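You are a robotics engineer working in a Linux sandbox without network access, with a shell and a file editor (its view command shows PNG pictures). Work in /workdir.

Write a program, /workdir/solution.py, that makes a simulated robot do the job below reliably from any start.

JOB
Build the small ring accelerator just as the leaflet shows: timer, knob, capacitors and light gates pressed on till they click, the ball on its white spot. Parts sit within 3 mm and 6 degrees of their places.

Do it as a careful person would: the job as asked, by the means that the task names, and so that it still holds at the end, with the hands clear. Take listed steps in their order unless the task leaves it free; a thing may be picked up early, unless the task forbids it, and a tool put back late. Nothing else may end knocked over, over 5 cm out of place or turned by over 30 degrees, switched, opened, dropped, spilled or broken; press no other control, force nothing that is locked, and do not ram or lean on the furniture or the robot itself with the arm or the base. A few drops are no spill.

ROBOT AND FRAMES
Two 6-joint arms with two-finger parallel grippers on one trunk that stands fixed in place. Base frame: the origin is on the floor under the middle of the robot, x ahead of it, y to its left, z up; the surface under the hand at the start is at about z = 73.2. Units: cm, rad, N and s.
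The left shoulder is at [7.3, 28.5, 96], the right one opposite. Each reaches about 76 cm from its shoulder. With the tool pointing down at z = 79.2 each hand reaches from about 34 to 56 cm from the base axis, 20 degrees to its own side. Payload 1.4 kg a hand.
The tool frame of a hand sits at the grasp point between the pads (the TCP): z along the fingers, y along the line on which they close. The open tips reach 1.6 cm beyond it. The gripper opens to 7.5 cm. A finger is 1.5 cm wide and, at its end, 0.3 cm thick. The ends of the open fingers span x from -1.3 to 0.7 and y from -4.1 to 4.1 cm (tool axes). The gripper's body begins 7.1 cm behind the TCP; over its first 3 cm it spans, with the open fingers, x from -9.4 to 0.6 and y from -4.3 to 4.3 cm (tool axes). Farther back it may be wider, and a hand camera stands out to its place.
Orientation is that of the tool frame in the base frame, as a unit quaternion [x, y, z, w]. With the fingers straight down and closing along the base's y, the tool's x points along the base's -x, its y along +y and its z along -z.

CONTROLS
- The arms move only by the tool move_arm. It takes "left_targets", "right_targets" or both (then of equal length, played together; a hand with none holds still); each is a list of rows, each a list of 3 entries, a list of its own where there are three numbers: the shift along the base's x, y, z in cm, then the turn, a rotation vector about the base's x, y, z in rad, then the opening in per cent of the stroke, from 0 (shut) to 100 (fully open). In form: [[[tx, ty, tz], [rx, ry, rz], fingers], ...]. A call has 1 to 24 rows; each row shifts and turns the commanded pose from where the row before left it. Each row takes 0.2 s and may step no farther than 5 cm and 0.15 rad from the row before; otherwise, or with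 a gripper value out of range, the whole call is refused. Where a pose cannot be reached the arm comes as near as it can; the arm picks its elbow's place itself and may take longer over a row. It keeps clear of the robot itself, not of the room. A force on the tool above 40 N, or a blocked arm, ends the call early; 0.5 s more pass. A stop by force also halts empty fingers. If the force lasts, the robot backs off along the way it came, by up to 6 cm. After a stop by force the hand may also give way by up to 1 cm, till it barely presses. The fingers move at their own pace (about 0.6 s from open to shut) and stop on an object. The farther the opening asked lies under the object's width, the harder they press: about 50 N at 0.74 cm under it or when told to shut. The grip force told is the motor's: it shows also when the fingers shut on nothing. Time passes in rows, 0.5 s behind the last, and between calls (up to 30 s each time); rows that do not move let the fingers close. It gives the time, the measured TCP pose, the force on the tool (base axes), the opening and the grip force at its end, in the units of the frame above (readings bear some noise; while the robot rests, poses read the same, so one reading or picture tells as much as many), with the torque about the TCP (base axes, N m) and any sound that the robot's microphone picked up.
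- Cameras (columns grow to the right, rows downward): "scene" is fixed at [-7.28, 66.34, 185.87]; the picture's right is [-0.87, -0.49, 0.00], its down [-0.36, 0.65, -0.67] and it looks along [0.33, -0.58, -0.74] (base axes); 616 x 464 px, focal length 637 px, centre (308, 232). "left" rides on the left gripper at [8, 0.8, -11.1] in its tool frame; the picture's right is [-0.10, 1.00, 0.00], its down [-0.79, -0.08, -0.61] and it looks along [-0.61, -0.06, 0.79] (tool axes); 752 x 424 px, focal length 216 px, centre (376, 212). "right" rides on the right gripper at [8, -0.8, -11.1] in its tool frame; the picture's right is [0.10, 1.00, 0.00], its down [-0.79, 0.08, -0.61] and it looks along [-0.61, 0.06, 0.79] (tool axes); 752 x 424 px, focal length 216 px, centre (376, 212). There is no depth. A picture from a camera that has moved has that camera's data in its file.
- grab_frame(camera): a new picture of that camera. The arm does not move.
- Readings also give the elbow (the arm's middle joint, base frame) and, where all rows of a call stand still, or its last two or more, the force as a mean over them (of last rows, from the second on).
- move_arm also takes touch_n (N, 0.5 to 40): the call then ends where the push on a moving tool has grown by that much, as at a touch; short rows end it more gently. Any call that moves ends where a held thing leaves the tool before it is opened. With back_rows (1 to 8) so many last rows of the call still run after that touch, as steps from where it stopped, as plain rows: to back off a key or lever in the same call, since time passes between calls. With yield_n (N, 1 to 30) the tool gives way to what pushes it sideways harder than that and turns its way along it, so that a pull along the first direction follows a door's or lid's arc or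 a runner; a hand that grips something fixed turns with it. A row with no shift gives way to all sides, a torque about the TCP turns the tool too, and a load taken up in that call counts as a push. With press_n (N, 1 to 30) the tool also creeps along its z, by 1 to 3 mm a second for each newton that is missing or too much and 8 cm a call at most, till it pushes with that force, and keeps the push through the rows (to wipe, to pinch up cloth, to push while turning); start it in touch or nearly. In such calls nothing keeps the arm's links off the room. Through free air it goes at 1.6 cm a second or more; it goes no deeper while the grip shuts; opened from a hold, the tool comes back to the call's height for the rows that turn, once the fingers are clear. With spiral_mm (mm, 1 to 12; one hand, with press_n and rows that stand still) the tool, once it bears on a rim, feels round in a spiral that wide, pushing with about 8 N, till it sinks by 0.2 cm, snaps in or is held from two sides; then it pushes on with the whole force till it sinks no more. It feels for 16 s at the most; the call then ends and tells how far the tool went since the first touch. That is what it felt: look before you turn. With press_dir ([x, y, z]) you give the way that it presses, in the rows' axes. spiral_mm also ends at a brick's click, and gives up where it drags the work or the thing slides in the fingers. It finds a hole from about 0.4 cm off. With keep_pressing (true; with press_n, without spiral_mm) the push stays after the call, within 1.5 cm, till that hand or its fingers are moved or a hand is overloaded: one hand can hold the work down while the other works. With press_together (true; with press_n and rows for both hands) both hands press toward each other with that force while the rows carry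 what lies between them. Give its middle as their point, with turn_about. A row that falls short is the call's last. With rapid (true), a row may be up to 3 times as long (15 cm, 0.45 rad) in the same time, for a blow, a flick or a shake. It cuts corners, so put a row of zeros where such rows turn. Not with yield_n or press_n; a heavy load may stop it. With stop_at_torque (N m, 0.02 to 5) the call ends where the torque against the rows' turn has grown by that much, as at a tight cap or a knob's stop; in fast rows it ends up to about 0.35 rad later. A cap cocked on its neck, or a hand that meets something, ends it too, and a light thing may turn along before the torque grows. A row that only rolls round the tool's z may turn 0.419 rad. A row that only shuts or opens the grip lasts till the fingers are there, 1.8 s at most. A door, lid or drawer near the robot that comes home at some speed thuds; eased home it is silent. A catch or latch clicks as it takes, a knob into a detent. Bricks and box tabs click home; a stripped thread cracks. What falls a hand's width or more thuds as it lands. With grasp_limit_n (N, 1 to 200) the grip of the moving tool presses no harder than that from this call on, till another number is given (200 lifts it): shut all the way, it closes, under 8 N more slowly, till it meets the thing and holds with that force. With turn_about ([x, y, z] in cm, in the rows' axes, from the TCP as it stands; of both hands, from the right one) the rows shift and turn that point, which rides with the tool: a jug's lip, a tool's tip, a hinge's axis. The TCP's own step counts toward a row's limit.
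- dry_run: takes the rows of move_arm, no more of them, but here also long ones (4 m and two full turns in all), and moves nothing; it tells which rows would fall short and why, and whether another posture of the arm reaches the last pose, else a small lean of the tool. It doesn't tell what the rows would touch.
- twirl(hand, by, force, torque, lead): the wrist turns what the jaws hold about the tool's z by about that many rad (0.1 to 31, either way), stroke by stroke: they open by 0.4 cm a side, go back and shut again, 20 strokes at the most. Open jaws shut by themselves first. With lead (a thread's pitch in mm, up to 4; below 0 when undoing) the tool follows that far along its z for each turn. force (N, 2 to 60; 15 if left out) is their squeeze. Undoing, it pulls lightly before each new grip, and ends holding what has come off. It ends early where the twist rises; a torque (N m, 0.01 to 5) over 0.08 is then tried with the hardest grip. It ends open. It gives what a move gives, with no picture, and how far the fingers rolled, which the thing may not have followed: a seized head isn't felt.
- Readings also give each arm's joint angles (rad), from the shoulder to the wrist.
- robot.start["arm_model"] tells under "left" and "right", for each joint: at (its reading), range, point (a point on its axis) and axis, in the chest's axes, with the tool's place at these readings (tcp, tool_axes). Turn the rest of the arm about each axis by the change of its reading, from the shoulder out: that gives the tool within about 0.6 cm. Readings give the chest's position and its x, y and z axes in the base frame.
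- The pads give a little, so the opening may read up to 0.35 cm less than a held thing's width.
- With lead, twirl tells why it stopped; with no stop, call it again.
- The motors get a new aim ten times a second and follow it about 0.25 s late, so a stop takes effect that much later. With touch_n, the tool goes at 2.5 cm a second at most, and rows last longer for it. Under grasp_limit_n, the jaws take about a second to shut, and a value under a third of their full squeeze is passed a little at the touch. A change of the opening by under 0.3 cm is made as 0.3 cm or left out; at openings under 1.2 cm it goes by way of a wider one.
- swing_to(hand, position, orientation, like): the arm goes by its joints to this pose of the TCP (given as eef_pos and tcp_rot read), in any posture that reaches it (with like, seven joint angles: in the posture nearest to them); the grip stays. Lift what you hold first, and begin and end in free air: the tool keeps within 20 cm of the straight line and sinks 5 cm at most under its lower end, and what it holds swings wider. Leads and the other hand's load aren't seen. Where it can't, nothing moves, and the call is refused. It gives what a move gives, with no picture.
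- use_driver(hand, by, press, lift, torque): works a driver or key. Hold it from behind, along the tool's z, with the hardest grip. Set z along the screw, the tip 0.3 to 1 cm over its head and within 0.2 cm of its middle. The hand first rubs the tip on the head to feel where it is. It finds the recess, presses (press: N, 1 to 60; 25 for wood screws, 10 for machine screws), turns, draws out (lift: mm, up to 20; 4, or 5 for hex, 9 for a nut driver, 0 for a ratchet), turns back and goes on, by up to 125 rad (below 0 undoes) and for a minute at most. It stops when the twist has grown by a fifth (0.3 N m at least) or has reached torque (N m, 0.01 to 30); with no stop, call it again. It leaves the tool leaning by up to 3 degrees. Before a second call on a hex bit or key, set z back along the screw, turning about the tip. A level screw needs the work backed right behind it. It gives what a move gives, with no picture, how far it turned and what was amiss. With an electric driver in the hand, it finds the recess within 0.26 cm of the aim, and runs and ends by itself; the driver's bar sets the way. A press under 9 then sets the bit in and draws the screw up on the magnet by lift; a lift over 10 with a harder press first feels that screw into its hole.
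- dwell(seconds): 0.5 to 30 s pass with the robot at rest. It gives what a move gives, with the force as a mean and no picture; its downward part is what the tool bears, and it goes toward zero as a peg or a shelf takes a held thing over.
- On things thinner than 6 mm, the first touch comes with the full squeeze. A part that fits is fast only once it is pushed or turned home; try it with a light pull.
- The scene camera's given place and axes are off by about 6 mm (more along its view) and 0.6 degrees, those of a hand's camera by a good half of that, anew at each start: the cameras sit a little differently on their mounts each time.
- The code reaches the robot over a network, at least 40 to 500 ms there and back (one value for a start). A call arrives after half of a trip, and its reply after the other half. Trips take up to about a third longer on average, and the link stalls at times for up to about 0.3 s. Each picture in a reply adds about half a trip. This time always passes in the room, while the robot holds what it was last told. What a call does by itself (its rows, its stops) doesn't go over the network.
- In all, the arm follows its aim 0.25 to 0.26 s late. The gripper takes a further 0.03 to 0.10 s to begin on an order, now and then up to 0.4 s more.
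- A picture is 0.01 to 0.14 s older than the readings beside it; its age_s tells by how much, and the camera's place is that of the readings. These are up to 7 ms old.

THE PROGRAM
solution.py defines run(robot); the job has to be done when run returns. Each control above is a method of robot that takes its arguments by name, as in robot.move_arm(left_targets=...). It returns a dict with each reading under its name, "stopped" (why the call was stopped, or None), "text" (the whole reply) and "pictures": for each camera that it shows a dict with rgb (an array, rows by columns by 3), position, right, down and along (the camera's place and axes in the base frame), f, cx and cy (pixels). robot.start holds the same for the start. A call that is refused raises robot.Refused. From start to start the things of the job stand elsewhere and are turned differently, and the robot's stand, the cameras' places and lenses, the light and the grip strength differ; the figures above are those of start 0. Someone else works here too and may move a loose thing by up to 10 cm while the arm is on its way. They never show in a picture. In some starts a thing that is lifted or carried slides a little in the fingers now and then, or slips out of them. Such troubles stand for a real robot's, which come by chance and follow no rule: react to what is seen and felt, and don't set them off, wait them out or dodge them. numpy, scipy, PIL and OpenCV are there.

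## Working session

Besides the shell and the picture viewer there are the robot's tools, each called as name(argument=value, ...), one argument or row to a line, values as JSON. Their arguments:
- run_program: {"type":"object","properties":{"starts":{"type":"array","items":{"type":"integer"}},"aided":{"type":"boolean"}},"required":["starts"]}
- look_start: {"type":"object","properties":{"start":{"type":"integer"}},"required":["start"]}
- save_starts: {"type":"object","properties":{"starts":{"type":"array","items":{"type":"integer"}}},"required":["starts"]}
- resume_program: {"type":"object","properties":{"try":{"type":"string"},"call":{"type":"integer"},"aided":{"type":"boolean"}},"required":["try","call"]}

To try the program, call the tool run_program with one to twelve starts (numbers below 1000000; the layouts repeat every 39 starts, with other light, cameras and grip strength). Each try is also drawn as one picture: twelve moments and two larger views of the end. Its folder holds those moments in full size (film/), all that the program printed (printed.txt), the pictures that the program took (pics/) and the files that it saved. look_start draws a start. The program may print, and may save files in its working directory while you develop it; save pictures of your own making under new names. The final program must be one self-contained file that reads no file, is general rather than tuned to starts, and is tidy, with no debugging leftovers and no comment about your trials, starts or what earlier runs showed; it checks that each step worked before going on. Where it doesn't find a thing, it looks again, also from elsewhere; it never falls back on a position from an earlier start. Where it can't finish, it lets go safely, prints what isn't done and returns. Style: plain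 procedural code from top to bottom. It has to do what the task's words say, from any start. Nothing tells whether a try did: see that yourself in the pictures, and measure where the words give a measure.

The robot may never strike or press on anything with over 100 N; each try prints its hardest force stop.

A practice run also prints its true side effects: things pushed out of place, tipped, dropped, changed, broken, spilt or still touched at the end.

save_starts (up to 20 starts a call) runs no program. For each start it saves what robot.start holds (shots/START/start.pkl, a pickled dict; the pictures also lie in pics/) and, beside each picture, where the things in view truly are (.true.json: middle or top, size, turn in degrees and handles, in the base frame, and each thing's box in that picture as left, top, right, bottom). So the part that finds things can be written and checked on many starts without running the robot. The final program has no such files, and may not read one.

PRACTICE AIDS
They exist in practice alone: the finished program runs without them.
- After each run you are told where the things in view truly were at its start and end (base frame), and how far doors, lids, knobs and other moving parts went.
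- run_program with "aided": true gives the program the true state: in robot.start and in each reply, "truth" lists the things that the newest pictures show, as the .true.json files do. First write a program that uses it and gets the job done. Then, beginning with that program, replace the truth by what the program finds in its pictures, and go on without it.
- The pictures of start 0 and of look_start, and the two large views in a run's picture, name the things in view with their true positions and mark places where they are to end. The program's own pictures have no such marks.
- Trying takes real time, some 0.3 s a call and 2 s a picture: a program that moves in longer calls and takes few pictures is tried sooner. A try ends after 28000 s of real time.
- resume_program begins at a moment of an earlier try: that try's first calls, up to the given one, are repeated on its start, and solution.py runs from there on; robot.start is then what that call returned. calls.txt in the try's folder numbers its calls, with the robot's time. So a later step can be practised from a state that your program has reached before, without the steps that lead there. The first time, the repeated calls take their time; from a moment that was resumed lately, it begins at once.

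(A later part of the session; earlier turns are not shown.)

```bash
cd /workdir; cat > dev/dd.sh <<'E'
#!/bin/bash
r=$1; shift
for s in "$@"; do echo "== $s"; grep -a "MOVE\|TROUBLE\|SLID [a-z]\|MISSING\|Error\|left the tool'\| found " /workdir/runs/${r}_start$s/notes.txt | grep -av "SLID touch" | sed -E 's/\[([0-9]*)s c[0-9]* /[/; s/ +/ /g; s/\[ /[/g; s/light //; s/lock //; s/track //' | awk '/SLID dropped|left the tool/{f=1} /TROUBLE dropped/{next} f{print} /MOVE.*True/{if(f)n=1} /MISSING/{print}' | sed -E 's/ to \[[^]]*\]//' | cut -c1-125; done
E
chmod +x dev/dd.sh; dev/dd.sh 033 1 4 6 15 17 25
```

```text
== 1
[p29] SLID dropped capacitor [42.31 -23.09 81.82] board [3.1 9.99 7.62]
[p30] found capacitor [48.56 -26.71 74.25] 0.89
[p30] MOVE capacitor right [53.68 -68.92 74.26] 4.0 1.0 False 8.63 [0.39 -0.42 -0.82]
[p33] MOVE capacitor right [22.02 -60.3 74.3 ] 4.0 1.0 False 5.96 [-0.57 0.01 -0.82]
[p36] MOVE capacitor right [22.32 -60.66 74.9 ] 2.2 1.0 True 0.64 [0. -0. -1.]
[p40] MOVE capacitor right [48.56 -26.71 74.25] 4.0 1.0 False 9.96 [0.01 0. -1. ]
[p43] MOVE capacitor right [31.69 -43.08 74.3 ] 4.0 1.0 False 6.66 [-0.57 -0. -0.82]
[p46] MOVE capacitor right [22.86 -60.76 74.9 ] 2.2 1.0 True 0.64 [0. 0. -1.]
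[p50] MOVE timer right [50.78 -46.31 74.31] 4.0 1.0 True 0.94 [0.02 0. -1. ]
[p54] MOVE knob right [18.35 -66.21 74.06] 1.94 1.0 True 1.14 [-0. -0. -1.]
[p56] SLID dropped knob [29.08 -55.14 81.26] board [36.06 -0.79 7.06]
[p57] found knob [26.8 -58.51 74.05] 0.75
[p57] MOVE knob right [26.8 -58.51 74.05] 1.94 1.0 True 1.34 [-0. -0. -1.]
[p61] MOVE blue coil right [29.69 -51.95 75.18] 4.6 1.0 True 0.48 [-0.17 -0.05 -0.98]
[p63] SLID dropped blue coil [36.45 -42.96 82.85] board [23.36 5.65 8.65]
[p64] found blue coil [30.42 -52.08 75.14] 0.89
[p64] MOVE blue coil right [30.42 -52.08 75.14] 4.6 1.0 True 0.48 [-0.17 -0.02 -0.99]
[p69] MOVE orange coil right [37.45 -64.45 75.2 ] 4.6 1.0 True 0.64 [0.01 0. -1. ]
[p71] SLID dropped orange coil [43.26 -48.49 84.24] board [28.37 12.86 10.04]
[p72] found orange coil [42.68 -55.37 75.14] 0.83
[p72] MOVE orange coil right [42.68 -55.37 75.14] 4.6 1.0 True 0.64 [-0.01 0. -1. ]
[p77] MOVE curve left [30.29 10.19 74.37] 3.2 1.0 True 0.66 [0.02 0.17 -0.98]
[p82] MOVE curve right [38.65 10.56 74.36] 3.2 1.0 True 1.56 [-0.01 0.18 -0.98]
[p87] MISSING ['curve', 'track curve', 'clip', 'lock clip', 'lock clip', 'lock clip', 'lock clip', 'lock clip', 'gate', 'ligh
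[p87] MISSING ['curve', 'track curve', 'clip', 'lock clip', 'lock clip', 'lock clip', 'lock clip', 'lock clip', 'gate', 'ligh
== 4
[p25] SLID dropped capacitor [43.85 -45.35 80.88] board [21.65 4.07 6.68]
[p26] found capacitor [46.69 -45.52 74.23] 0.91
[p26] MOVE capacitor right [42.91 -61.07 74.24] 4.0 1.0 False 7.96 [0.06 -0.08 -1. ]
[p28] SLID dropped capacitor [50.12 -46.07 80.68] board [22.19 10.36 6.48]
[p29] found capacitor [49.16 -50.89 75.18] 0.91
[p30] MOVE capacitor right [46.61 -45.49 74.17] 4.0 1.0 False 8.37 [0.03 -0.1 -0.99]
[p33] MOVE capacitor right [30.16 -1.19 74.3 ] 4.0 1.0 False 6.06 [-0.43 0.25 -0.87]
[p36] MOVE capacitor right [34.35 -1.1 74.9 ] 2.2 1.0 True 0.56 [0. 0. -1.]
[p40] MOVE capacitor right [49.16 -51.16 75.12] 2.2 1.0 False 7.73 [0.13 -0.13 -0.98]
[p43] MOVE capacitor left [39.29 -0.25 75.2 ] 2.2 1.0 False 5.5 [0. -0.77 -0.64]
[p46] MOVE capacitor right [24.67 -6.39 74.9 ] 4.0 1.0 True 0.8 [-0.04 0.08 -1. ]
[p50] MOVE timer right [38.38 -54.46 74.32] 4.0 1.0 True 0.86 [0. 0. -1.]
[p54] MOVE knob right [21.6 -57.38 74.04] 1.94 1.0 True 1.06 [-0.01 -0.01 -1. ]
[p58] MOVE blue coil right [27.26 -49.56 75.21] 4.6 1.0 True 0.43 [-0.01 0.17 -0.99]
[p63] MOVE orange coil right [31.21 -66.72 75.2 ] 4.6 1.0 True 0.56 [0. 0. -1.]
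[p65] SLID dropped orange coil [32.3 -23.08 82.25] board [-0.24 -8.16 8.05]
[p66] found orange coil [35.31 -27.6 76.23] 0.84
[p67] found ball [40.04 -69.8 73.9 ] 0.81
[p67] MOVE orange coil right [35.31 -27.6 76.23] 4.6 1.0 True 1.43 [0. 0.27 -0.96]
[p72] MOVE curve left [46.43 7.69 74.39] 3.2 1.0 True 1.2 [0.01 0.18 -0.98]
[p77] MOVE curve left [57.93 4.65 74.39] 3.2 1.0 False 4.15 [0.31 -0.39 -0.87]
[p80] MOVE curve right [45.03 2.36 74.4 ] 3.2 1.0 True 0.63 [-0.09 0.15 -0.98]
[p85] MOVE curve right [22.78 3.82 74.47] 3.2 1.0 True 1.63 [-0.05 -0.17 -0.98]
[p90] MOVE curve right [32.71 9.37 74.38] 3.2 1.0 True 1.26 [-0. -0. -1.]
[p92] SLID dropped curve [44.43 -21.22 82.47] board [-2.52 3.91 8.27]
[p94] found curve [40.7 -6.19 74.27] 0.76
[p94] MOVE curve right [40.7 -6.19 74.27] 3.2 1.0 True 4.15 [0.2 -0.38 -0.9 ]
[p95] TROUBLE the part is not where it was
[p111] found curve [45.91 -6.79 74.91] 0.85
[p111] MOVE curve right [45.91 -6.79 74.91] 3.2 1.0 True 3.07 [0.19 -0.13 -0.97]
[p112] TROUBLE the part is not where it was
[p128] found curve [46.25 -5.56 74.72] 0.8
[p128] MISSING ['curve', 'clip', 'lock clip', 'lock clip', 'lock clip', 'lock clip', 'lock clip', 'gate', 'light gate', 'ball
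[p128] MISSING ['curve', 'clip', 'lock clip', 'lock clip', 'lock clip', 'lock clip', 'lock clip', 'gate', 'light gate', 'ball
== 6
[p49] SLID dropped knob [34.75 -9.15 81.32] board [1.86 0.07 7.12]
[p50] found knob [40.77 -8. 75.1 ] 0.68
[p50] MOVE knob right [40.77 -8. 75.1 ] 1.94 1.0 False 7.35 [-0.23 0.53 -0.81]
[p51] TROUBLE the grasp does not suit the part as it lies
[p51] MOVE knob left [40.42 -8.19 75.29] 1.94 1.0 False 8.09 [0.55 0.21 -0.81]
[p52] found knob [42.49 -7.35 74.74] 0.63
[p52] TROUBLE the grasp does not suit the part as it lies
[p52] MOVE knob right [42.49 -7.35 74.74] 1.94 1.0 False 15.58 [0.01 -0.04 -1. ]
[p53] found knob [40.45 -8.2 75.2 ] 0.91
[p53] TROUBLE the grasp does not suit the part as it lies
[p54] found knob [61.06 1.61 73.95] 0.69
[p55] TROUBLE no grasp suits the part
[p79] found knob [39.03 -5.57 73.15] 0.8
[p80] TROUBLE no grasp suits the part
[p81] found knob [61.93 11.8 73.96] 0.63
[p82] TROUBLE no grasp suits the part
[p137] found knob [58.31 -25.02 73.95] 0.65
[p138] TROUBLE no grasp suits the part
[p162] found knob [39.29 -5.75 73.51] 0.76
[p163] TROUBLE no grasp suits the part
[p187] found knob [39.55 -6.5 74.02] 0.78
[p187] MISSING ['blue coil', 'orange coil', 'curve', 'track curve', 'track curve', 'track curve', 'clip', 'lock clip', 'lock 
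[p187] MISSING ['blue coil', 'orange coil', 'curve', 'track curve', 'track curve', 'track curve', 'clip', 'lock clip', 'lock 
== 15
[p36] SLID dropped capacitor [31.1 -61.71 86.47] board [42.72 -16.41 12.27]
[p39] MOVE capacitor right [31.65 1.26 74.3 ] 4.0 1.0 True 6.32 [-0.38 0.66 -0.64]
[p41] SLID dropped capacitor [32.53 -1.28 80.73] board [-17.71 -15.15 6.53]
[p42] found capacitor [27.79 -0.26 74.13] 0.92
[p45] MOVE capacitor right [27.87 -0.57 74.04] 4.0 1.0 False 4.54 [-0.18 0.51 -0.84]
[p48] MOVE capacitor right [32.34 1.79 74.9 ] 2.2 1.0 True 0.77 [0. 0. -1.]
[p214] MISSING ['blue coil', 'orange coil', 'timer', 'capacitor', 'curve', 'track curve', 'track curve', 'track curve', 'clip
[p214] MISSING ['blue coil', 'orange coil', 'timer', 'capacitor', 'curve', 'track curve', 'track curve', 'track curve', 'clip
== 17
[p40] SLID dropped timer [39.5 -23.55 81.73] board [7.37 1.98 7.53]
[p41] found timer [40.32 -28.01 75.29] 0.75
[p41] MOVE timer right [40.32 -28.01 75.29] 4.0 1.0 True 2.6 [-0. -0.02 -1. ]
[p45] MOVE knob right [50.69 -51.46 74.05] 1.94 1.0 True 1.1 [-0. -0. -1.]
[p49] MOVE blue coil right [35.22 -42.15 75.19] 4.6 1.0 True 0.45 [-0.13 0.11 -0.99]
[p54] MOVE orange coil right [20. -51.39 75.21] 4.6 1.0 True 0.45 [-0.17 0.03 -0.99]
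[p59] MOVE curve left [32.9 13.44 74.34] 3.2 1.0 True 0.78 [-0. -0. -1.]
[p61] SLID dropped curve [31.16 6.04 81.07] board [-21.96 -7.22 6.87]
[p62] found curve [31.93 7.28 74.33] 0.93
[p62] MOVE curve left [40.5 15.34 74.39] 3.2 1.0 True 0.65 [0.02 -0.17 -0.99]
[p67] MOVE curve right [23.93 13.69 74.35] 3.2 1.0 True 1.38 [-0. -0.01 -1. ]
[p72] MOVE curve left [57.81 14.64 74.23] 3.2 1.0 True 5.55 [0.1 -0.32 -0.94]
[p74] TROUBLE the arm has not arrived: None
[p75] MOVE curve left [43.14 17.34 74.4 ] 3.2 1.0 True 2.0 [0.05 -0.17 -0.98]
[p80] MOVE curve right [31.89 7.32 74.38] 3.2 1.0 True 0.65 [0.14 -0.13 -0.98]
[p85] MOVE clip left [17.88 15.72 74.36] 1.2 2.2 False 8.23 [-0.63 0.06 -0.77]
[p88] MOVE clip right [25.18 9.19 74.4 ] 1.2 1.0 True 1.05 [-0.17 -0. -0.98]
[p93] MOVE clip left [31.83 28.16 74.38] 1.2 1.0 True 1.18 [0.01 0. -1. ]
[p95] SLID dropped clip [36.78 21.54 83.81] board [-37.63 -2.06 9.61]
[p96] found clip [31.89 28.12 74.38] 0.93
[p96] MOVE clip left [38.5 30.85 74.39] 1.2 1.0 True 1.18 [0.01 -0. -1. ]
[p98] SLID dropped clip [41.54 24.07 83.36] board [-40.31 2.63 9.16]
[p99] found clip [36.77 30.76 74.39] 0.92
[p99] MOVE clip left [51.83 29.79 74.39] 1.2 1.0 True 1.21 [0.01 -0.01 -1. ]
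[p104] MISSING ['clip', 'lock clip', 'lock clip', 'lock clip', 'gate', 'light gate', 'ball']
[p104] MISSING ['clip', 'lock clip', 'lock clip', 'lock clip', 'gate', 'light gate', 'ball']
== 25
[p32] SLID dropped capacitor [39.03 -36.37 82.27] board [1.36 3.54 8.07]
[p33] found capacitor [46.78 -49.06 75.06] 0.9
[p34] MOVE capacitor right [34.64 -79.18 74.15] 3.4 1.0 False 8.86 [0.1 -0.48 -0.87]
[p37] MOVE capacitor right [27.78 -74.13 74.3 ] 4.0 1.0 True 5.4 [-0.71 -0.41 -0.57]
[p41] MOVE capacitor right [46.78 -49.06 75.06] 4.0 1.0 False 11.72 [0.03 0. -1. ]
[p44] MOVE capacitor right [27.52 -73.62 74.3 ] 4.0 1.0 True 6.34 [-0.66 -0.38 -0.64]
[p48] MOVE timer right [54.44 -51.35 74.37] 4.0 1.0 True 2.88 [0.14 0.03 -0.99]
[p52] MOVE knob right [22.01 -80.43 74.05] 1.94 1.0 True 1.15 [0.17 0. -0.98]
[p54] SLID dropped knob [35.7 -65.71 82.29] board [30.73 0.42 8.09]
[p55] found knob [31.6 -72.24 74.05] 0.79
[p55] MOVE knob right [31.6 -72.24 74.05] 1.94 1.0 True 1.06 [-0. -0. -1.]
[p59] MOVE blue coil right [22.92 -59.85 75.19] 4.6 1.0 True 0.42 [-0.17 -0.03 -0.99]
[p64] MOVE orange coil right [34.79 -62.54 75.21] 4.6 1.0 True 0.44 [-0.03 0.18 -0.98]
[p69] MOVE curve right [48.28 -7.09 74.4 ] 3.2 1.0 True 0.62 [0.06 -0.16 -0.98]
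[p74] MOVE curve right [30.89 -4.89 74.4 ] 3.2 1.0 True 0.96 [-0. -0. -1.]
[p79] MOVE curve right [38.62 -3.4 74.33] 3.2 1.0 True 0.76 [-0. 0. -1.]
[p84] MOVE curve right [21.9 -0.32 74.35] 3.2 1.0 True 1.26 [-0. 0. -1.]
[p89] MOVE clip right [48.03 7.17 74.4 ] 1.2 1.0 True 2.95 [0.3 0.17 -0.94]
[p94] MISSING ['clip', 'lock clip', 'lock clip', 'lock clip', 'lock clip', 'gate', 'light gate', 'ball']
[p94] MISSING ['clip', 'lock clip', 'lock clip', 'lock clip', 'lock clip', 'gate', 'light gate', 'ball']
```

```bash
cd /workdir; ls; ls src v | head -60; wc -l src/*; cat dev/dd.sh; cat dev/t_d.py
```

```text
__pycache__
dev
mk.sh
pics
runs
shots
solution.py
src
start0
v
src:
1_core.py
2_shapes.py
3_fit.py
4_find.py
5_move.py
6_plan.py
7_act.py
8_run.py

v:
a.png
b.png
ballrows.pkl
bd
board5.pkl
c.png
d.png
final_run31.py
gl.pkl
leaf.pkl
src_run23
src_run25
src_run30
src_run33
   209 src/1_core.py
   366 src/2_shapes.py
   337 src/3_fit.py
   430 src/4_find.py
   411 src/5_move.py
   244 src/6_plan.py
   622 src/7_act.py
    43 src/8_run.py
  2662 total
#!/bin/bash
r=$1; shift
for s in "$@"; do echo "== $s"; grep -a "MOVE\|TROUBLE\|SLID [a-z]\|MISSING\|Error\|left the tool'\| found " /workdir/runs/${r}_start$s/notes.txt | grep -av "SLID touch" | sed -E 's/\[([0-9]*)s c[0-9]* /[/; s/ +/ /g; s/\[ /[/g; s/light //; s/lock //; s/track //' | awk '/SLID dropped|left the tool/{f=1} /TROUBLE dropped/{next} f{print} /MOVE.*True/{if(f)n=1} /MISSING/{print}' | sed -E 's/ to \[[^]]*\]//' | cut -c1-125; done


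def truth_of(name):
    return [(t['centre'], round(t.get('tilt', 0))) for t in getattr(SHOW, 'truth', None) or [] if name.split()[-1] in t['name']]


_drive = drive
DROPS = Record(rng=None, count={})
CHANCE = {"capacitor": .2, "timer": .3, "knob": .5, "blue coil": .25, "orange coil": .25, "track curve": .2, "lock clip": .33, "light gate": .3, "ball": .3}
def drive(arm, goal):
    part = arm.load
    if part is None or DROPS.count.get(id(part)) or DROPS.rng.random() > CHANCE[part.kind.name] or norm(stride(tool_now(arm), goal)[:3]) < 6:
        return _drive(arm, goal)
    DROPS.count[id(part)] = 1
    steps = []
    for leg in route(arm, goal):
        steps += steps_through(arm, leg) + [np.zeros(6)]
    k = int(DROPS.rng.integers(min(3, len(steps) - 3), len(steps) - 2))
    first = max(k - 18, 0)
    if first: send(arm, steps[:first])
    rows = [[s[:3].tolist(), s[3:].tolist(), 0 if i + first < k else min(100, 100 * (arm.width + 1.2) / STROKE)] for i, s in enumerate(steps[first:k + 2])]
    read_arms(world.robot.move_arm(**{arm.name + "_targets": rows}))
    arm.aim = stated_tool(arm, arm.q)
    note("SLID dropped", part.kind.name, tool_now(arm)[:3, 3], "board", carry(inverse(board_pose()), [tool_now(arm)[:3, 3]])[0])
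    set_grip(arm, 0)
    raise Trouble("dropped")


def run(robot):
    CAP.time, CAP.troubles = 1500, 10
    DROPS.rng = np.random.default_rng(START + 1000)
    set_up(robot)
    prepare()
    save_world()
    for kind in STEPS:
        needs = {"knob": [TIMER], "light gate": [BLUE_COIL, ORANGE_COIL], "ball": [ORANGE_COIL]}.get(kind.name, [])
        if time.time() - T0 < CAP.time and not any(loose(k) for k in needs): build(kind)
    finish()
    note("MISSING", [part.kind.name for part in world.parts if part.kind.places and part.place is None])
```

```bash
cd /workdir; dev/dd.sh 033 4 6 | cut -c1-220 | head -150
```

```text
== 4
[p25] SLID dropped capacitor [43.85 -45.35 80.88] board [21.65 4.07 6.68]
[p26] found capacitor [46.69 -45.52 74.23] 0.91
[p26] MOVE capacitor right [42.91 -61.07 74.24] 4.0 1.0 False 7.96 [0.06 -0.08 -1. ]
[p28] SLID dropped capacitor [50.12 -46.07 80.68] board [22.19 10.36 6.48]
[p29] found capacitor [49.16 -50.89 75.18] 0.91
[p30] MOVE capacitor right [46.61 -45.49 74.17] 4.0 1.0 False 8.37 [0.03 -0.1 -0.99]
[p33] MOVE capacitor right [30.16 -1.19 74.3 ] 4.0 1.0 False 6.06 [-0.43 0.25 -0.87]
[p36] MOVE capacitor right [34.35 -1.1 74.9 ] 2.2 1.0 True 0.56 [0. 0. -1.]
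[p40] MOVE capacitor right [49.16 -51.16 75.12] 2.2 1.0 False 7.73 [0.13 -0.13 -0.98]
[p43] MOVE capacitor left [39.29 -0.25 75.2 ] 2.2 1.0 False 5.5 [0. -0.77 -0.64]
[p46] MOVE capacitor right [24.67 -6.39 74.9 ] 4.0 1.0 True 0.8 [-0.04 0.08 -1. ]
[p50] MOVE timer right [38.38 -54.46 74.32] 4.0 1.0 True 0.86 [0. 0. -1.]
[p54] MOVE knob right [21.6 -57.38 74.04] 1.94 1.0 True 1.06 [-0.01 -0.01 -1. ]
[p58] MOVE blue coil right [27.26 -49.56 75.21] 4.6 1.0 True 0.43 [-0.01 0.17 -0.99]
[p63] MOVE orange coil right [31.21 -66.72 75.2 ] 4.6 1.0 True 0.56 [0. 0. -1.]
[p65] SLID dropped orange coil [32.3 -23.08 82.25] board [-0.24 -8.16 8.05]
[p66] found orange coil [35.31 -27.6 76.23] 0.84
[p67] found ball [40.04 -69.8 73.9 ] 0.81
[p67] MOVE orange coil right [35.31 -27.6 76.23] 4.6 1.0 True 1.43 [0. 0.27 -0.96]
[p72] MOVE curve left [46.43 7.69 74.39] 3.2 1.0 True 1.2 [0.01 0.18 -0.98]
[p77] MOVE curve left [57.93 4.65 74.39] 3.2 1.0 False 4.15 [0.31 -0.39 -0.87]
[p80] MOVE curve right [45.03 2.36 74.4 ] 3.2 1.0 True 0.63 [-0.09 0.15 -0.98]
[p85] MOVE curve right [22.78 3.82 74.47] 3.2 1.0 True 1.63 [-0.05 -0.17 -0.98]
[p90] MOVE curve right [32.71 9.37 74.38] 3.2 1.0 True 1.26 [-0. -0. -1.]
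[p92] SLID dropped curve [44.43 -21.22 82.47] board [-2.52 3.91 8.27]
[p94] found curve [40.7 -6.19 74.27] 0.76
[p94] MOVE curve right [40.7 -6.19 74.27] 3.2 1.0 True 4.15 [0.2 -0.38 -0.9 ]
[p95] TROUBLE the part is not where it was
[p111] found curve [45.91 -6.79 74.91] 0.85
[p111] MOVE curve right [45.91 -6.79 74.91] 3.2 1.0 True 3.07 [0.19 -0.13 -0.97]
[p112] TROUBLE the part is not where it was
[p128] found curve [46.25 -5.56 74.72] 0.8
[p128] MISSING ['curve', 'clip', 'lock clip', 'lock clip', 'lock clip', 'lock clip', 'lock clip', 'gate', 'light gate', 'ball
[p128] MISSING ['curve', 'clip', 'lock clip', 'lock clip', 'lock clip', 'lock clip', 'lock clip', 'gate', 'light gate', 'ball
== 6
[p49] SLID dropped knob [34.75 -9.15 81.32] board [1.86 0.07 7.12]
[p50] found knob [40.77 -8. 75.1 ] 0.68
[p50] MOVE knob right [40.77 -8. 75.1 ] 1.94 1.0 False 7.35 [-0.23 0.53 -0.81]
[p51] TROUBLE the grasp does not suit the part as it lies
[p51] MOVE knob left [40.42 -8.19 75.29] 1.94 1.0 False 8.09 [0.55 0.21 -0.81]
[p52] found knob [42.49 -7.35 74.74] 0.63
[p52] TROUBLE the grasp does not suit the part as it lies
[p52] MOVE knob right [42.49 -7.35 74.74] 1.94 1.0 False 15.58 [0.01 -0.04 -1. ]
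[p53] found knob [40.45 -8.2 75.2 ] 0.91
[p53] TROUBLE the grasp does not suit the part as it lies
[p54] found knob [61.06 1.61 73.95] 0.69
[p55] TROUBLE no grasp suits the part
[p79] found knob [39.03 -5.57 73.15] 0.8
[p80] TROUBLE no grasp suits the part
[p81] found knob [61.93 11.8 73.96] 0.63
[p82] TROUBLE no grasp suits the part
[p137] found knob [58.31 -25.02 73.95] 0.65
[p138] TROUBLE no grasp suits the part
[p162] found knob [39.29 -5.75 73.51] 0.76
[p163] TROUBLE no grasp suits the part
[p187] found knob [39.55 -6.5 74.02] 0.78
[p187] MISSING ['blue coil', 'orange coil', 'curve', 'track curve', 'track curve', 'track curve', 'clip', 'lock clip', 'lock 
[p187] MISSING ['blue coil', 'orange coil', 'curve', 'track curve', 'track curve', 'track curve', 'clip', 'lock clip', 'lock 
```

```bash
cd /workdir; cat src/4_find.py
```

```text
# ---------------------------------------------------------------- finding things by colour
# A colour is three ranges: of log(red / green), of log(blue / green) and of log brightness,
# after the picture has been balanced on the mat.

MAT_COLOUR = np.array([68, 90, 77]) / 255
COLOURS = {"mat": ((-0.55, -0.15), (-0.35, -0.04), (-2.4, 0)), "lime": ((-2, -0.55), (-2, -0.25), (-2, 1)),
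           "blue": ((-2, -0.2), (0.24, 2), (-3, 1)), "purple": ((0.08, 1), (0.22, 2), (-3, 1)),
           "red": ((0.5, 3), (-0.46, 0.3), (-3, 1)), "orange": ((0.38, 1.1), (-3, -0.42), (-3, 1)),
           "yellow": ((-0.12, 0.34), (-3, -0.66), (-3, 1)), "grey": ((-0.2, 0.04), (0.02, 0.25), (-2.2, -0.3)),
           "dark": ((-0.15, 0.28), (-0.13, 0.25), (-5, -1.3)), "pale": ((-0.13, 0.075), (-0.08, 0.09), (-0.95, 1)),
           "table": ((0.07, 0.3), (-0.27, -0.06), (-1.2, 1))}
DULL = ("grey", "dark", "pale")


def colour_mask(view, colour, shadow=0.0):
    """The pixels of a colour, which may lie in a shadow so deep."""
    if view.shades is None:
        logs = np.log(cv2.GaussianBlur(view.light, (0, 0), 0.6) + 0.002) / 2.2
        red, green, blue = np.moveaxis(logs, 2, 0)
        mat = (abs(green - red - 0.3) < 0.15) & (abs(green - blue - 0.17) < 0.12)
        if mat.sum() > 6000:
            view.arm.balance = (np.log(MAT_COLOUR) - np.median(logs[mat][::7], 0)).astype(np.float32)
        logs += view.arm.balance
        view.shades = np.dstack([logs[..., 0] - logs[..., 1], logs[..., 2] - logs[..., 1], logs.max(2)])
    low, high = np.transpose(COLOURS[colour])
    return cv2.inRange(view.shades, low - [0, 0, shadow], high) > 0


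def seen_share(views, colour, unseen=0.0):
    """For each cell of the table, the share of the views that show this colour there."""
    maps = [ground_map(view, colour_mask(view, colour).astype(np.uint8), MAT_TOP) for view in views]
    hits, looks = sum(found * shown.astype(int) for found, shown in maps), sum(shown.astype(int) for _, shown in maps)
    return np.where(looks, hits / np.maximum(looks, 1), unseen).astype(np.float32)


def find_mat(views):
    """Finds the mat, calibrates on its edges, and gives its front, back, right and left limit."""
    size = [round(2 * half / CELL) | 1 for half in MAT_HALF]
    cover = cv2.blur(seen_share(views, "mat", 0.5), size, borderType=cv2.BORDER_CONSTANT)
    at = np.unravel_index(cover.argmax(), cover.shape)
    world.state[MAT.slot] = GROUND_X[at], GROUND_Y[at], 0
    if sum(track_mat(view, screens_of(view, [])) for view in views) < 3:
        raise Trouble("the mat is not to be found")
    for view in views:
        view.pose = camera_at(view.arm, view.q)
    return [middle + side * half for middle, half in zip(world.state[MAT.slot], MAT_HALF) for side in (-1, 1)]


def find_fixtures(views):
    """The foot of the leaflet and the middles of the spools on either side of it."""
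    behind = (GROUND_X > world.mat[1] - 2) & (GROUND_X < world.mat[1] + 24)
    white, table = seen_share(views, "pale"), seen_share(views, "table")

    def foot(x, y):
        face, before = (x > 0) & (x < 3) & (abs(y) < 21), (x < 0) & (x > -3) & (abs(y) < 21)
        return balanced(face, before | ((x > -1) & (x < 2) & (abs(abs(y) - 22.5) < 1.5)))

    _, leaflet = best_place(white, foot, np.arange(-16, 17, 2) * DEG, behind & (GROUND_X < world.mat[1] + 14))
    spools = []
    for side in (-1, 1):
        beside = behind & (side * (GROUND_Y - leaflet[1, 3]) > 28) & (GROUND_X > world.mat[1] + 9)
        beside &= (GROUND_Y > world.mat[2]) & (GROUND_Y < world.mat[3] + 5)
        spools.append(best_place(1 - table.clip(0, 0.5) * 2, lambda x, y: balanced(
            (x < 2) & (np.hypot(x, y) < 10), (x < 2) & (abs(np.hypot(x, y) - 11.5) < 1.5)), [0], beside)[1])
    return leaflet, spools


def on_mat(x, y, margin=0.0):
    x0, y0, yaw = world.state[MAT.slot]
    x, y = x - x0, y - y0
    return (abs(x + yaw * y) < MAT_HALF[0] - margin) & (abs(y - yaw * x) < MAT_HALF[1] - margin)


def on_board(x, y, margin=0.0):
    return (abs(carry(inverse(board_pose()), [(x, y, 0)])[0, :2]) + margin < BOARD_HALF).all()


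def ground_height(x, y):
    """The height of what lies under a part: the board with what is built on it, the mat or the bare table."""
    if on_board(x, y):
        around = np.linspace(-0.4, 0.4, 3)
        return np.median(heights_of(world.built, board_pose(), *np.meshgrid(x + around, y + around)).clip(BOARD_TOP))
    return MAT_TOP if on_mat(x, y, -0.5) else MAT_TOP - MAT_THICKNESS


def middle_of(kind, T):
    return carry(T, [kind.middle])[..., 0, :]


def resting_doubt(kind, T, length):
    """What is known of a part that lies about near this pose, as a covariance in its own frame."""
    x, y, z = middle_of(kind, T)
    if on_board(x, y, -0.8 * kind.radius):
        height, tilt = 0.7, 12 * DEG
    elif on_mat(x, y, -kind.radius) and not on_mat(x, y, kind.radius):
        height, tilt = 0.2, 4 * DEG
    else:
        height, tilt = 0.15, 0.8 * DEG
    return restated(spread((length, length, height), (tilt, tilt, 15 * DEG)), inverse(T) @ shift(x, y, z))


def silhouette(view, kind, T):
    """Where a part with pose T in the camera's frame shows its colour and where it does not, and their corner."""
    pixels = project(view, carry(T, np.concatenate(kind.shape.solids))).clip(-200, view.size + 200)
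    rim = int(np.clip(0.45 * view.focal / middle_of(kind, T)[2], 3, 7))
    corner = np.floor(pixels.min(0)).astype(int) - rim - 1
    size = np.ceil(pixels.max(0)).astype(int) + rim + 2 - corner
    mask = convex_mask(view, kind.shape.solids, T, np.zeros(size[::-1], np.uint8), 1, corner)
    mask[(grown(mask, rim) > 0) & (mask == 0)] = 2
    for patch, normal in kind.shape.patches:
        if normal is None or (T[:3, :3] @ normal) @ carry(T, patch)[0] < 0:
            convex_mask(view, [patch], T, mask, 0 if normal is None else 2, corner)
    return (mask == 1).astype(np.float32), (mask == 2).astype(np.float32), corner


def glints(view, distance=None):
    """Round spots that are whiter than all about them, as the mirror ball is on any ground.

    They lie at this distance or, without one, on the table. The dull stud in the mat's corner does not count.
    """
    red, blue, level = np.moveaxis(view.shades, 2, 0)
    white, mask = level - np.ptp([red, blue, 0 * red], axis=0), np.zeros(red.shape, np.uint8)
    v, u = np.nonzero((white > -0.47) & (white >= grown(white, 2)) & (np.hypot(red, blue + 0.02) < 0.1))
    if not len(u):
        return mask > 0
    rays = unit(np.c_[(np.c_[u, v] - view.centre) / view.focal, np.ones(len(u))])
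    spots = rays * (distance or (view.pose[2, 3] - MAT_TOP - 0.8) / (-rays @ view.pose[2, :3]).clip(0.1)[:, None])
    across, angles = unit(np.cross(rays, [0, 1, 0])), np.arange(0, 360, 5)[:, None, None] * DEG
    rings = np.cos(angles) * across + np.sin(angles) * np.cross(rays, across)
    about = pixels_at(white, project(view, spots + 1.25 * rings)).max(0)
    at_stud = norm(np.cross(rays, carry(inverse(view.pose) @ landmark_pose(MAT), [MAT_STUD]))) < 1.2
    for k in np.flatnonzero(white[v, u] > np.maximum(about + 0.07, np.where(at_stud, -0.33, -1))):
        disc = spots[k] + np.sqrt(np.linspace(0, 1.2, 16))[:, None, None] * rings[::2, k]
        shine = (pixels_at(white, project(view, disc)) - about[k]).clip(1e-6)
        convex_mask(view, [np.average(disc.reshape(-1, 3), 0, shine.ravel()) + 0.65 * rings[:, k]], shift(), mask)
    return mask > 0


def kind_mask(view, kind, T=None, shadow=0.0):
    """The pixels that may show a part of this kind, lying on the table or with a pose near T in the camera's frame."""
    mask = colour_mask(view, kind.colour, shadow)
    if kind is BALL and (T is None or (view.pose @ T)[2, 3] < BOARD_TOP + 1.5):
        mask &= glints(view, None if T is None else norm(T[:3, 3]))
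    return mask


def evidence_of(mask, unknown):
    """1 where the picture shows a part's colour, 0 where it does not, and in between where it cannot tell."""
    return np.where(unknown, 0.45, mask).astype(np.float32)


def likeness(view, kind, T, evidence, reach):
    """How well a part's silhouette fits the colour when it may slide by some pixels, and by which it slides."""
    if middle_of(kind, T)[2] < 4:
        return 0.0, np.zeros(2)
    body, rim, corner = silhouette(view, kind, T)
    window = cv2.warpAffine(evidence, np.c_[np.eye(2), reach - corner].astype(float), np.add(body.shape[::-1], 2 * reach).tolist(),
                            flags=cv2.INTER_NEAREST, borderValue=0.45)
    extra = cv2.matchTemplate((window == 1).astype(np.float32), rim, cv2.TM_CCORR)
    scores = cv2.matchTemplate(window, body, cv2.TM_CCORR) / (body.sum() + extra + 1)
    return float(scores.max()), np.array(np.unravel_index(scores.argmax(), scores.shape))[::-1] - reach


def point_under(view, pixel, z):
    ray = view.pose[:3, :3] @ np.r_[(pixel - view.centre) / view.focal, 1]
    return view.pose[:3, 3] + ray * (z - view.pose[2, 3]) / min(ray[2], -1e-3)


def slid(view, kind, T, pixels):
    """The pose, moved along the table so that it shows so many pixels away."""
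    middle = middle_of(kind, T)
    there = point_under(view, project(view, carry(inverse(view.pose), [middle]))[0] + pixels, middle[2])
    return shift(*(there - middle)) @ T


def colour_candidates(view, kind, evidence, edges, reach):
    """Where the part's colour ends, across each sample of its silhouette."""
    body, rim, corner = silhouette(view, kind, edges.pose)
    near = edges.pixels[:, None] - corner + np.array([[-2], [2]]) * edges.normals[:, None]
    inward = pixels_at(body, near) * pixels_at(rim, near)[:, ::-1]
    steps = np.arange(-reach - 3, reach + 3.01)
    profile = pixels_at(evidence, edges.pixels[:, None] + steps[:, None] * edges.normals[:, None])
    fall = (profile[:, :-4] + profile[:, 1:-3] - profile[:, 3:-1] - profile[:, 4:]) / 2
    return peaks((inward[:, :1] - inward[:, 1:]) * fall - 0.6, steps[2:-2], 2.0)


def lamp_vote(view, kind, T):
    """1 if the red lamp of a light gate shows where this pose has it, -1 if it ought to but does not."""
    lamp = carry(T, [(0, 0, 2.85)])[0]
    pixel = project(view, lamp)
    if kind is not GATE or unit(lamp) @ T[:3, 2] > -0.15 or not inside(view, pixel, 4):
        return 0
    u, v = pixel.round().astype(int)
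    red, blue, _ = np.moveaxis(view.shades[v - 2:v + 3, u - 2:u + 3], 2, 0)
    return 0 if gripper_mask(view)[v, u] else 1 if (red + blue.clip(None, 0)).max() > 0.25 else -1


def fit_finely(view, kind, T, doubt, evidence, screens, search, start=None):
    """Fits a part's edges, and adds the covariance, how well the colour matches, and the merit on the whole."""
    fit = fit_edges(view, kind.shape, T, doubt, screens, search, start, blur=0.4)
    fit.doubt = np.linalg.inv(np.linalg.inv(doubt) + fit.information)
    fit.match = likeness(view, kind, fit.pose, evidence, 1)[0]
    fit.merit = fit.match + 0.4 * fit.score + 0.06 * lamp_vote(view, kind, fit.pose)
    return fit


def fit_part(view, kind, T, doubt, evidence, screens, start=None):
    """Fits a part near pose T in the camera's frame: roughly by its colour, then finely by its edges."""
    scale = view.focal / max(middle_of(kind, T)[2], 5)
    search = [(int(reach * scale) + 3, reach * scale / 2 + 1) for reach in (0.9, 0.4)]
    rough = fit_edges(view, kind.shape, T, doubt, (), search, start, partial(colour_candidates, view, kind, evidence), 0.5)
    return fit_finely(view, kind, T, doubt, evidence, screens, NARROW, rough.pose)


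def fit_resting(view, kind, T, evidence, screens):
    """Fits a part that lies about near pose T."""
    fit = fit_part(view, kind, inverse(view.pose) @ T, resting_doubt(kind, T, 1.0), evidence, screens)
    fit.pose = view.pose @ fit.pose
    return fit


def search_part(view, kind, evidence, pixel, reach, screens, any_rest):
    """The best of all ways in which a part may lie near a pixel."""
    back, found = inverse(view.pose), []
    for rests in (kind.rests[:kind.usual_rests], kind.rests[kind.usual_rests:] if any_rest else []):
        tries = []
        for rest in rests:
            x, y, _ = point_under(view, pixel, MAT_TOP + middle_of(kind, rest)[2])
            yaws = np.arange(0, 360 / (len(kind.twins) if abs(rest[2, 2]) > 0.9 else 1), 15) * DEG
            poses = shift(x, y, ground_height(x, y)) @ turn("z", yaws) @ rest
            matches, slides = zip(*(likeness(view, kind, back @ T, evidence, reach) for T in poses))
            best = matches >= np.maximum(np.roll(matches, 1), np.roll(matches, -1)).clip(0.35)
            tries += [(matches[k], slid(view, kind, poses[k], slides[k])) for k in np.flatnonzero(best)]
        fits = [fit_resting(view, kind, T, evidence, screens) for _, T in sorted(tries, key=lambda t: -t[0])[:5]]
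        for fit in fits:
            fit.merit -= 0.05 * bool(found)
        found += fits
        if found and max(fit.match for fit in found) > 0.8 and kind.name not in world.upset:
            break
    return max(found, key=lambda fit: fit.merit, default=None)


def surroundings(view, part=None, built=True):
    """The kinds of the parts other than this one, each with its pose in the camera's frame."""
    poses = [board_pose() @ other.place if built and other.place is not None else
             tool_at(view.arm, view.q) @ view.arm.in_hand if other is view.arm.load else other.pose for other in world.parts]
    return [(other.kind, inverse(view.pose) @ T) for other, T in zip(world.parts, poses) if other is not part and T is not None]


def screens_of(view, parts):
    """The gripper, the board and these parts, as shapes with poses in the camera's frame."""
    return [gripper_screen(view), (BARE_BOARD, inverse(view.pose) @ board_pose())] + [(kind.shape, T) for kind, T in parts]


def covered(view, parts, colour=None, before=np.inf):
    """The pixels hidden by the gripper, and by fittings and parts that may have this colour or lie nearer than a distance."""
    mask = np.zeros(view.size[::-1], np.uint8)
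    things = [(BARE_BOARD.solids[1:], colour in DULL, inverse(view.pose) @ board_pose())]
    for solids, alike, T in things + [(kind.shape.solids, kind.colour == colour, T) for kind, T in parts]:
        convex_mask(view, [solid for solid in solids if alike or norm(carry(T, solid).mean(0)) < before], T, mask)
    return (grown(mask, 2) > 0) | gripper_mask(view)


def setting(view, part, T, shadow=0.0):
    """For a part near pose T in the camera's frame: the evidence of its colour, and the screens that may hide it."""
    kind, middle = part.kind, middle_of(part.kind, T)
    near = [(other, at) for other, at in surroundings(view, part)
            if norm(np.cross(middle_of(other, at), unit(middle))) < other.radius + 2 * kind.radius + 1]
    # Areas of its colour that are much larger than the part are a background, against which it does not show.
    size = int(2.6 * kind.radius * view.focal / max(middle[2], 5)) | 1
    background = cv2.morphologyEx(kind_mask(view, kind, T).astype(np.uint8), cv2.MORPH_OPEN, np.ones((size, size))) > 0
    unknown = covered(view, near, kind.colour, norm(middle)) | background
    return evidence_of(kind_mask(view, kind, T, shadow), unknown), screens_of(view, near)


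def refit(view, part, T, tight, wide, starts):
    """Fits a part within a tight covariance of pose T in the camera's frame, unless it has clearly shifted."""
    kind, (evidence, screens) = part.kind, setting(view, part, T, 0.5)
    kept = fit_finely(view, kind, T, tight, evidence, screens, MEDIUM[1:])
    fits = [fit_finely(view, kind, T, wide, evidence, screens, MEDIUM[1:], start) for start in starts]
    fits += [fit_part(view, kind, T, wide, evidence, screens, start) for start in starts[::3]]
    in_view = max(kept.support, 1e-3) / max(kept.score, 1e-3)

    def merit(fit):
        step = gap(T, fit.pose)
        return 0.7 * fit.match + min(fit.support / in_view, 1) + (0.15 if fit is kept else -0.02 * step @ np.linalg.solve(wide, step))

    best = max([kept, *fits], key=merit)
    best.shifted = best is not kept
    if kind is BALL:
        # Its outline is too faint to tell its distance.
        best.pose = pose(unit(best.pose[:3, 3]) * norm(T[:3, 3]), best.pose[:3, :3])
    note("   refit", kept.match, kept.score, gap(T, kept.pose) * [10, 10, 10, 57, 57, 57], "free", max(map(merit, fits)) - merit(kept), gap(T, max(fits, key=merit).pose) * [10, 10, 10, 57, 57, 57])
    return best


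def search_track(view, ball):
    """Takes over the ball's pose if the view shows it anywhere in the track; gives that pose on the board."""
    board = track_board(view, screens_of(view, surroundings(view, built=False))[2:])
    if board is None:
        return None
    others = surroundings(view, ball)
    poses, screens = board.pose @ TRACK_LINE, screens_of(view, others)
    tops = carry(poses, [(0, 0, 0.35)])[:, 0]
    free = (tops[:, 2] > 4) & (tops[:, 2] < 28) & inside(view, project(view, tops), 10)
    for screen, at in screens:
        free &= ~hidden(screen, inverse(at)[:3, 3], carry(inverse(at), tops), 0.05)
    evidence = (colour_mask(view, BALL.colour) & ~covered(view, others, BALL.colour, 0)).astype(np.float32)
    matches = np.array([likeness(view, BALL, T, evidence, 1)[0] if seen else 0 for T, seen in zip(poses, free)])
    best = np.flatnonzero(matches >= np.maximum(np.roll(matches, 1), np.roll(matches, -1)).clip(0.25))
    fits = [fit_finely(view, BALL, T, spread((0.3, 0.06, 0.04), 0.01), evidence, screens, NARROW) for T in poses[best]]
    for fit, place in zip(fits, TRACK_LINE[best]):
        # Gleams on the grey track look much like the ball; near its spot the track is orange.
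        fit.score += 0.12 * (norm((place - BALL.places[0])[:2, 3]) < 1.3)
    fit = max(fits, key=lambda fit: fit.score + 0.3 * fit.match, default=None)
    note("  in track", fit and (round(fit.match, 2), round(float(fit.score), 2), (inverse(board.pose) @ fit.pose)[:3, 3]))
    if fit is None or fit.match < 0.3 or fit.score < 0.65:
        return None
    show("track", view, BALL.shape, fit)
    ball.pose, ball.doubt = view.pose @ fit.pose, fit.doubt
    return inverse(board.pose) @ fit.pose


def may_lie_at(x, y):
    """Whether a part can lie there, on the table before or between the fixtures."""
    front, back, right, left = world.mat
    cell = ((np.array([x, y]) - RELIEF_CORNER) / GRAIN).astype(int).clip(0, np.subtract(RELIEF_SIZE, 1))
    return front - 3 < x < back + 20 and right - 3.5 < y < left + 6 + 0.4 * (x - front) and (world.fixed[tuple(cell)] < 77 or x < back)


def in_sight(eye, spot, heights=None):
    """Whether the fixtures, or all things in a relief, leave the view from the eye to a spot free."""
    return headroom(world.fixed if heights is None else heights, np.linspace(eye, spot + 3 * unit(eye - spot), 30, axis=-2)) > 0


def sightings(view, kind, steepness):
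    """Parts of a kind that the view shows apart from the known ones, at no flatter an angle than this."""
    # A part that has been dropped may lie on others, and is looked for where its colour stands out from theirs.
    plain = []
    if kind.name in world.upset and kind in (CLIP, GATE, BALL):
        plain = [BLUE_COIL, ORANGE_COIL] + [CURVE, TIMER, CAPACITOR] * (kind is CLIP)
    evidence = evidence_of(kind_mask(view, kind), covered(view, [known for known in surroundings(view) if known[0] not in plain]))
    _, _, boxes, centres = cv2.connectedComponentsWithStats(
        cv2.morphologyEx((evidence == 1).astype(np.uint8), cv2.MORPH_CLOSE, np.ones((3, 3))))
    found = []
    for (_, _, width, height, area), centre in zip(boxes[1:], centres[1:]):
        spot = point_under(view, centre, MAT_TOP + 1)
        ray = spot - view.pose[:3, 3]
        scale = view.focal / (ray @ view.pose[:3, 2])
        if -unit(ray)[2] < steepness or scale < 9 * steepness - 1.5 or not may_lie_at(*spot[:2]):
            continue
        size = kind.radius * scale
        if 0.25 < area / size ** 2 < 12 and in_sight(view.pose[:3, 3], spot):
            reach = int(0.3 * size + abs(max(width, height) / 2 - 0.8 * size)) + 2
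            fit = search_part(view, kind, evidence, centre, reach, [gripper_screen(view)], kind.name in world.upset)
            if fit and fit.match > 0.5 and fit.score > 0.3:
                show("seen_" + kind.colour, view, kind.shape, Record(pose=inverse(view.pose) @ fit.pose, score=fit.match))
                found.append(fit)
    return found


def shows(view, spot):
    seen = carry(inverse(view.pose), [spot])[0]
    pixel = project(view, seen)
    return (seen[2] > 4 and inside(view, pixel, 15) and not gripper_mask(view)[tuple(pixel[::-1].astype(int))]
            and in_sight(view.pose[:3, 3], spot))


def agreement(views, kind, T):
    """How well the three best views bear out that a part lies there."""
    ranked = []
    for view in views:
        if shows(view, middle_of(kind, T)):
            ranked.append((norm(middle_of(kind, T) - view.pose[:3, 3]) ** 2 / (view.pose[2, 3] - MAT_TOP), view))
    matches = []
    for _, view in sorted(ranked, key=lambda pair: pair[0])[:3]:
        seen = inverse(view.pose) @ T
        matches.append(likeness(view, kind, seen, evidence_of(kind_mask(view, kind, seen), gripper_mask(view)), 3)[0])
    return np.mean(matches + matches[:1]) if matches else 0.0


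def swap_ends(capacitor):
    flip = shift(z=3.4) @ turn("x", PI)
    capacitor.pose, capacitor.doubt = capacitor.pose @ flip, restated(capacitor.doubt, flip)


def note_print(view, part):
    """Weighs which end of a capacitor bears the print, which is its top, and turns its pose to suit."""
    T, red = inverse(view.pose) @ part.pose, colour_mask(view, "red")
    x, y = (grid.ravel() for grid in np.meshgrid(np.linspace(-0.55, 0.55, 9), np.linspace(-1.3, 1.3, 19)))
    for z, side in ((3.4, 1), (0, -1)):
        points = carry(T, np.c_[x, y, np.full(len(x), z)])
        pixels = project(view, points)
        facing = -side * unit(points.mean(0)) @ T[:3, 2]
        if facing > 0.3 and points[:, 2].min() > 3 and inside(view, pixels).all():
            u, v = pixels.round().astype(int).T
            if not covered(view, surroundings(view, part), "red", norm(points.mean(0)))[v, u].any():
                printed = np.clip((0.85 - red[v, u].mean()) / 0.15, -1, 1)
                part.top_known += side * printed * (facing * view.focal / points[0, 2] / 10) ** 2
    if part.top_known < 0:
        part.top_known *= -1
        swap_ends(part)


def lost_parts():
    return [part for part in world.parts
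            if part.pose is None and part.place is None and all(arm.load is not part for arm in world.arms)]


def collect(views, kind):
    """Gives poses to those parts of a kind that have none, as far as the views show them."""
    for steepness, least in ((0.8, 0.72), (0.62, 0.68), (0.62, 0.55), (0.4, 0.55)):
        for view in views:
            missing = [part for part in lost_parts() if part.kind is kind]
            if not missing:
                return
            fits = [fit for fit in sightings(view, kind, steepness)
                    if all(norm(middle_of(kind, fit.pose) - spot) > 2 for spot in missing[0].doubted)]
            for fit in fits:
                fit.match = agreement(views, kind, fit.pose)
                note("seen", kind.name, middle_of(kind, fit.pose), round(fit.merit, 2), round(fit.match, 2))
            for part, fit in zip(missing, sorted((fit for fit in fits if fit.match > least), key=lambda fit: -fit.match)):
                middle = middle_of(kind, fit.pose)
                if all(other.pose is None or norm(middle_of(other.kind, other.pose) - middle) > 1.5 for other in world.parts):
                    part.pose, part.doubt, part.top_known = fit.pose, fit.doubt, 0.0
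                    if part.last is None or norm(middle - part.last) > 2:
                        part.blame = 0
                    note("found", kind.name, middle_of(kind, fit.pose), fit.match)
```

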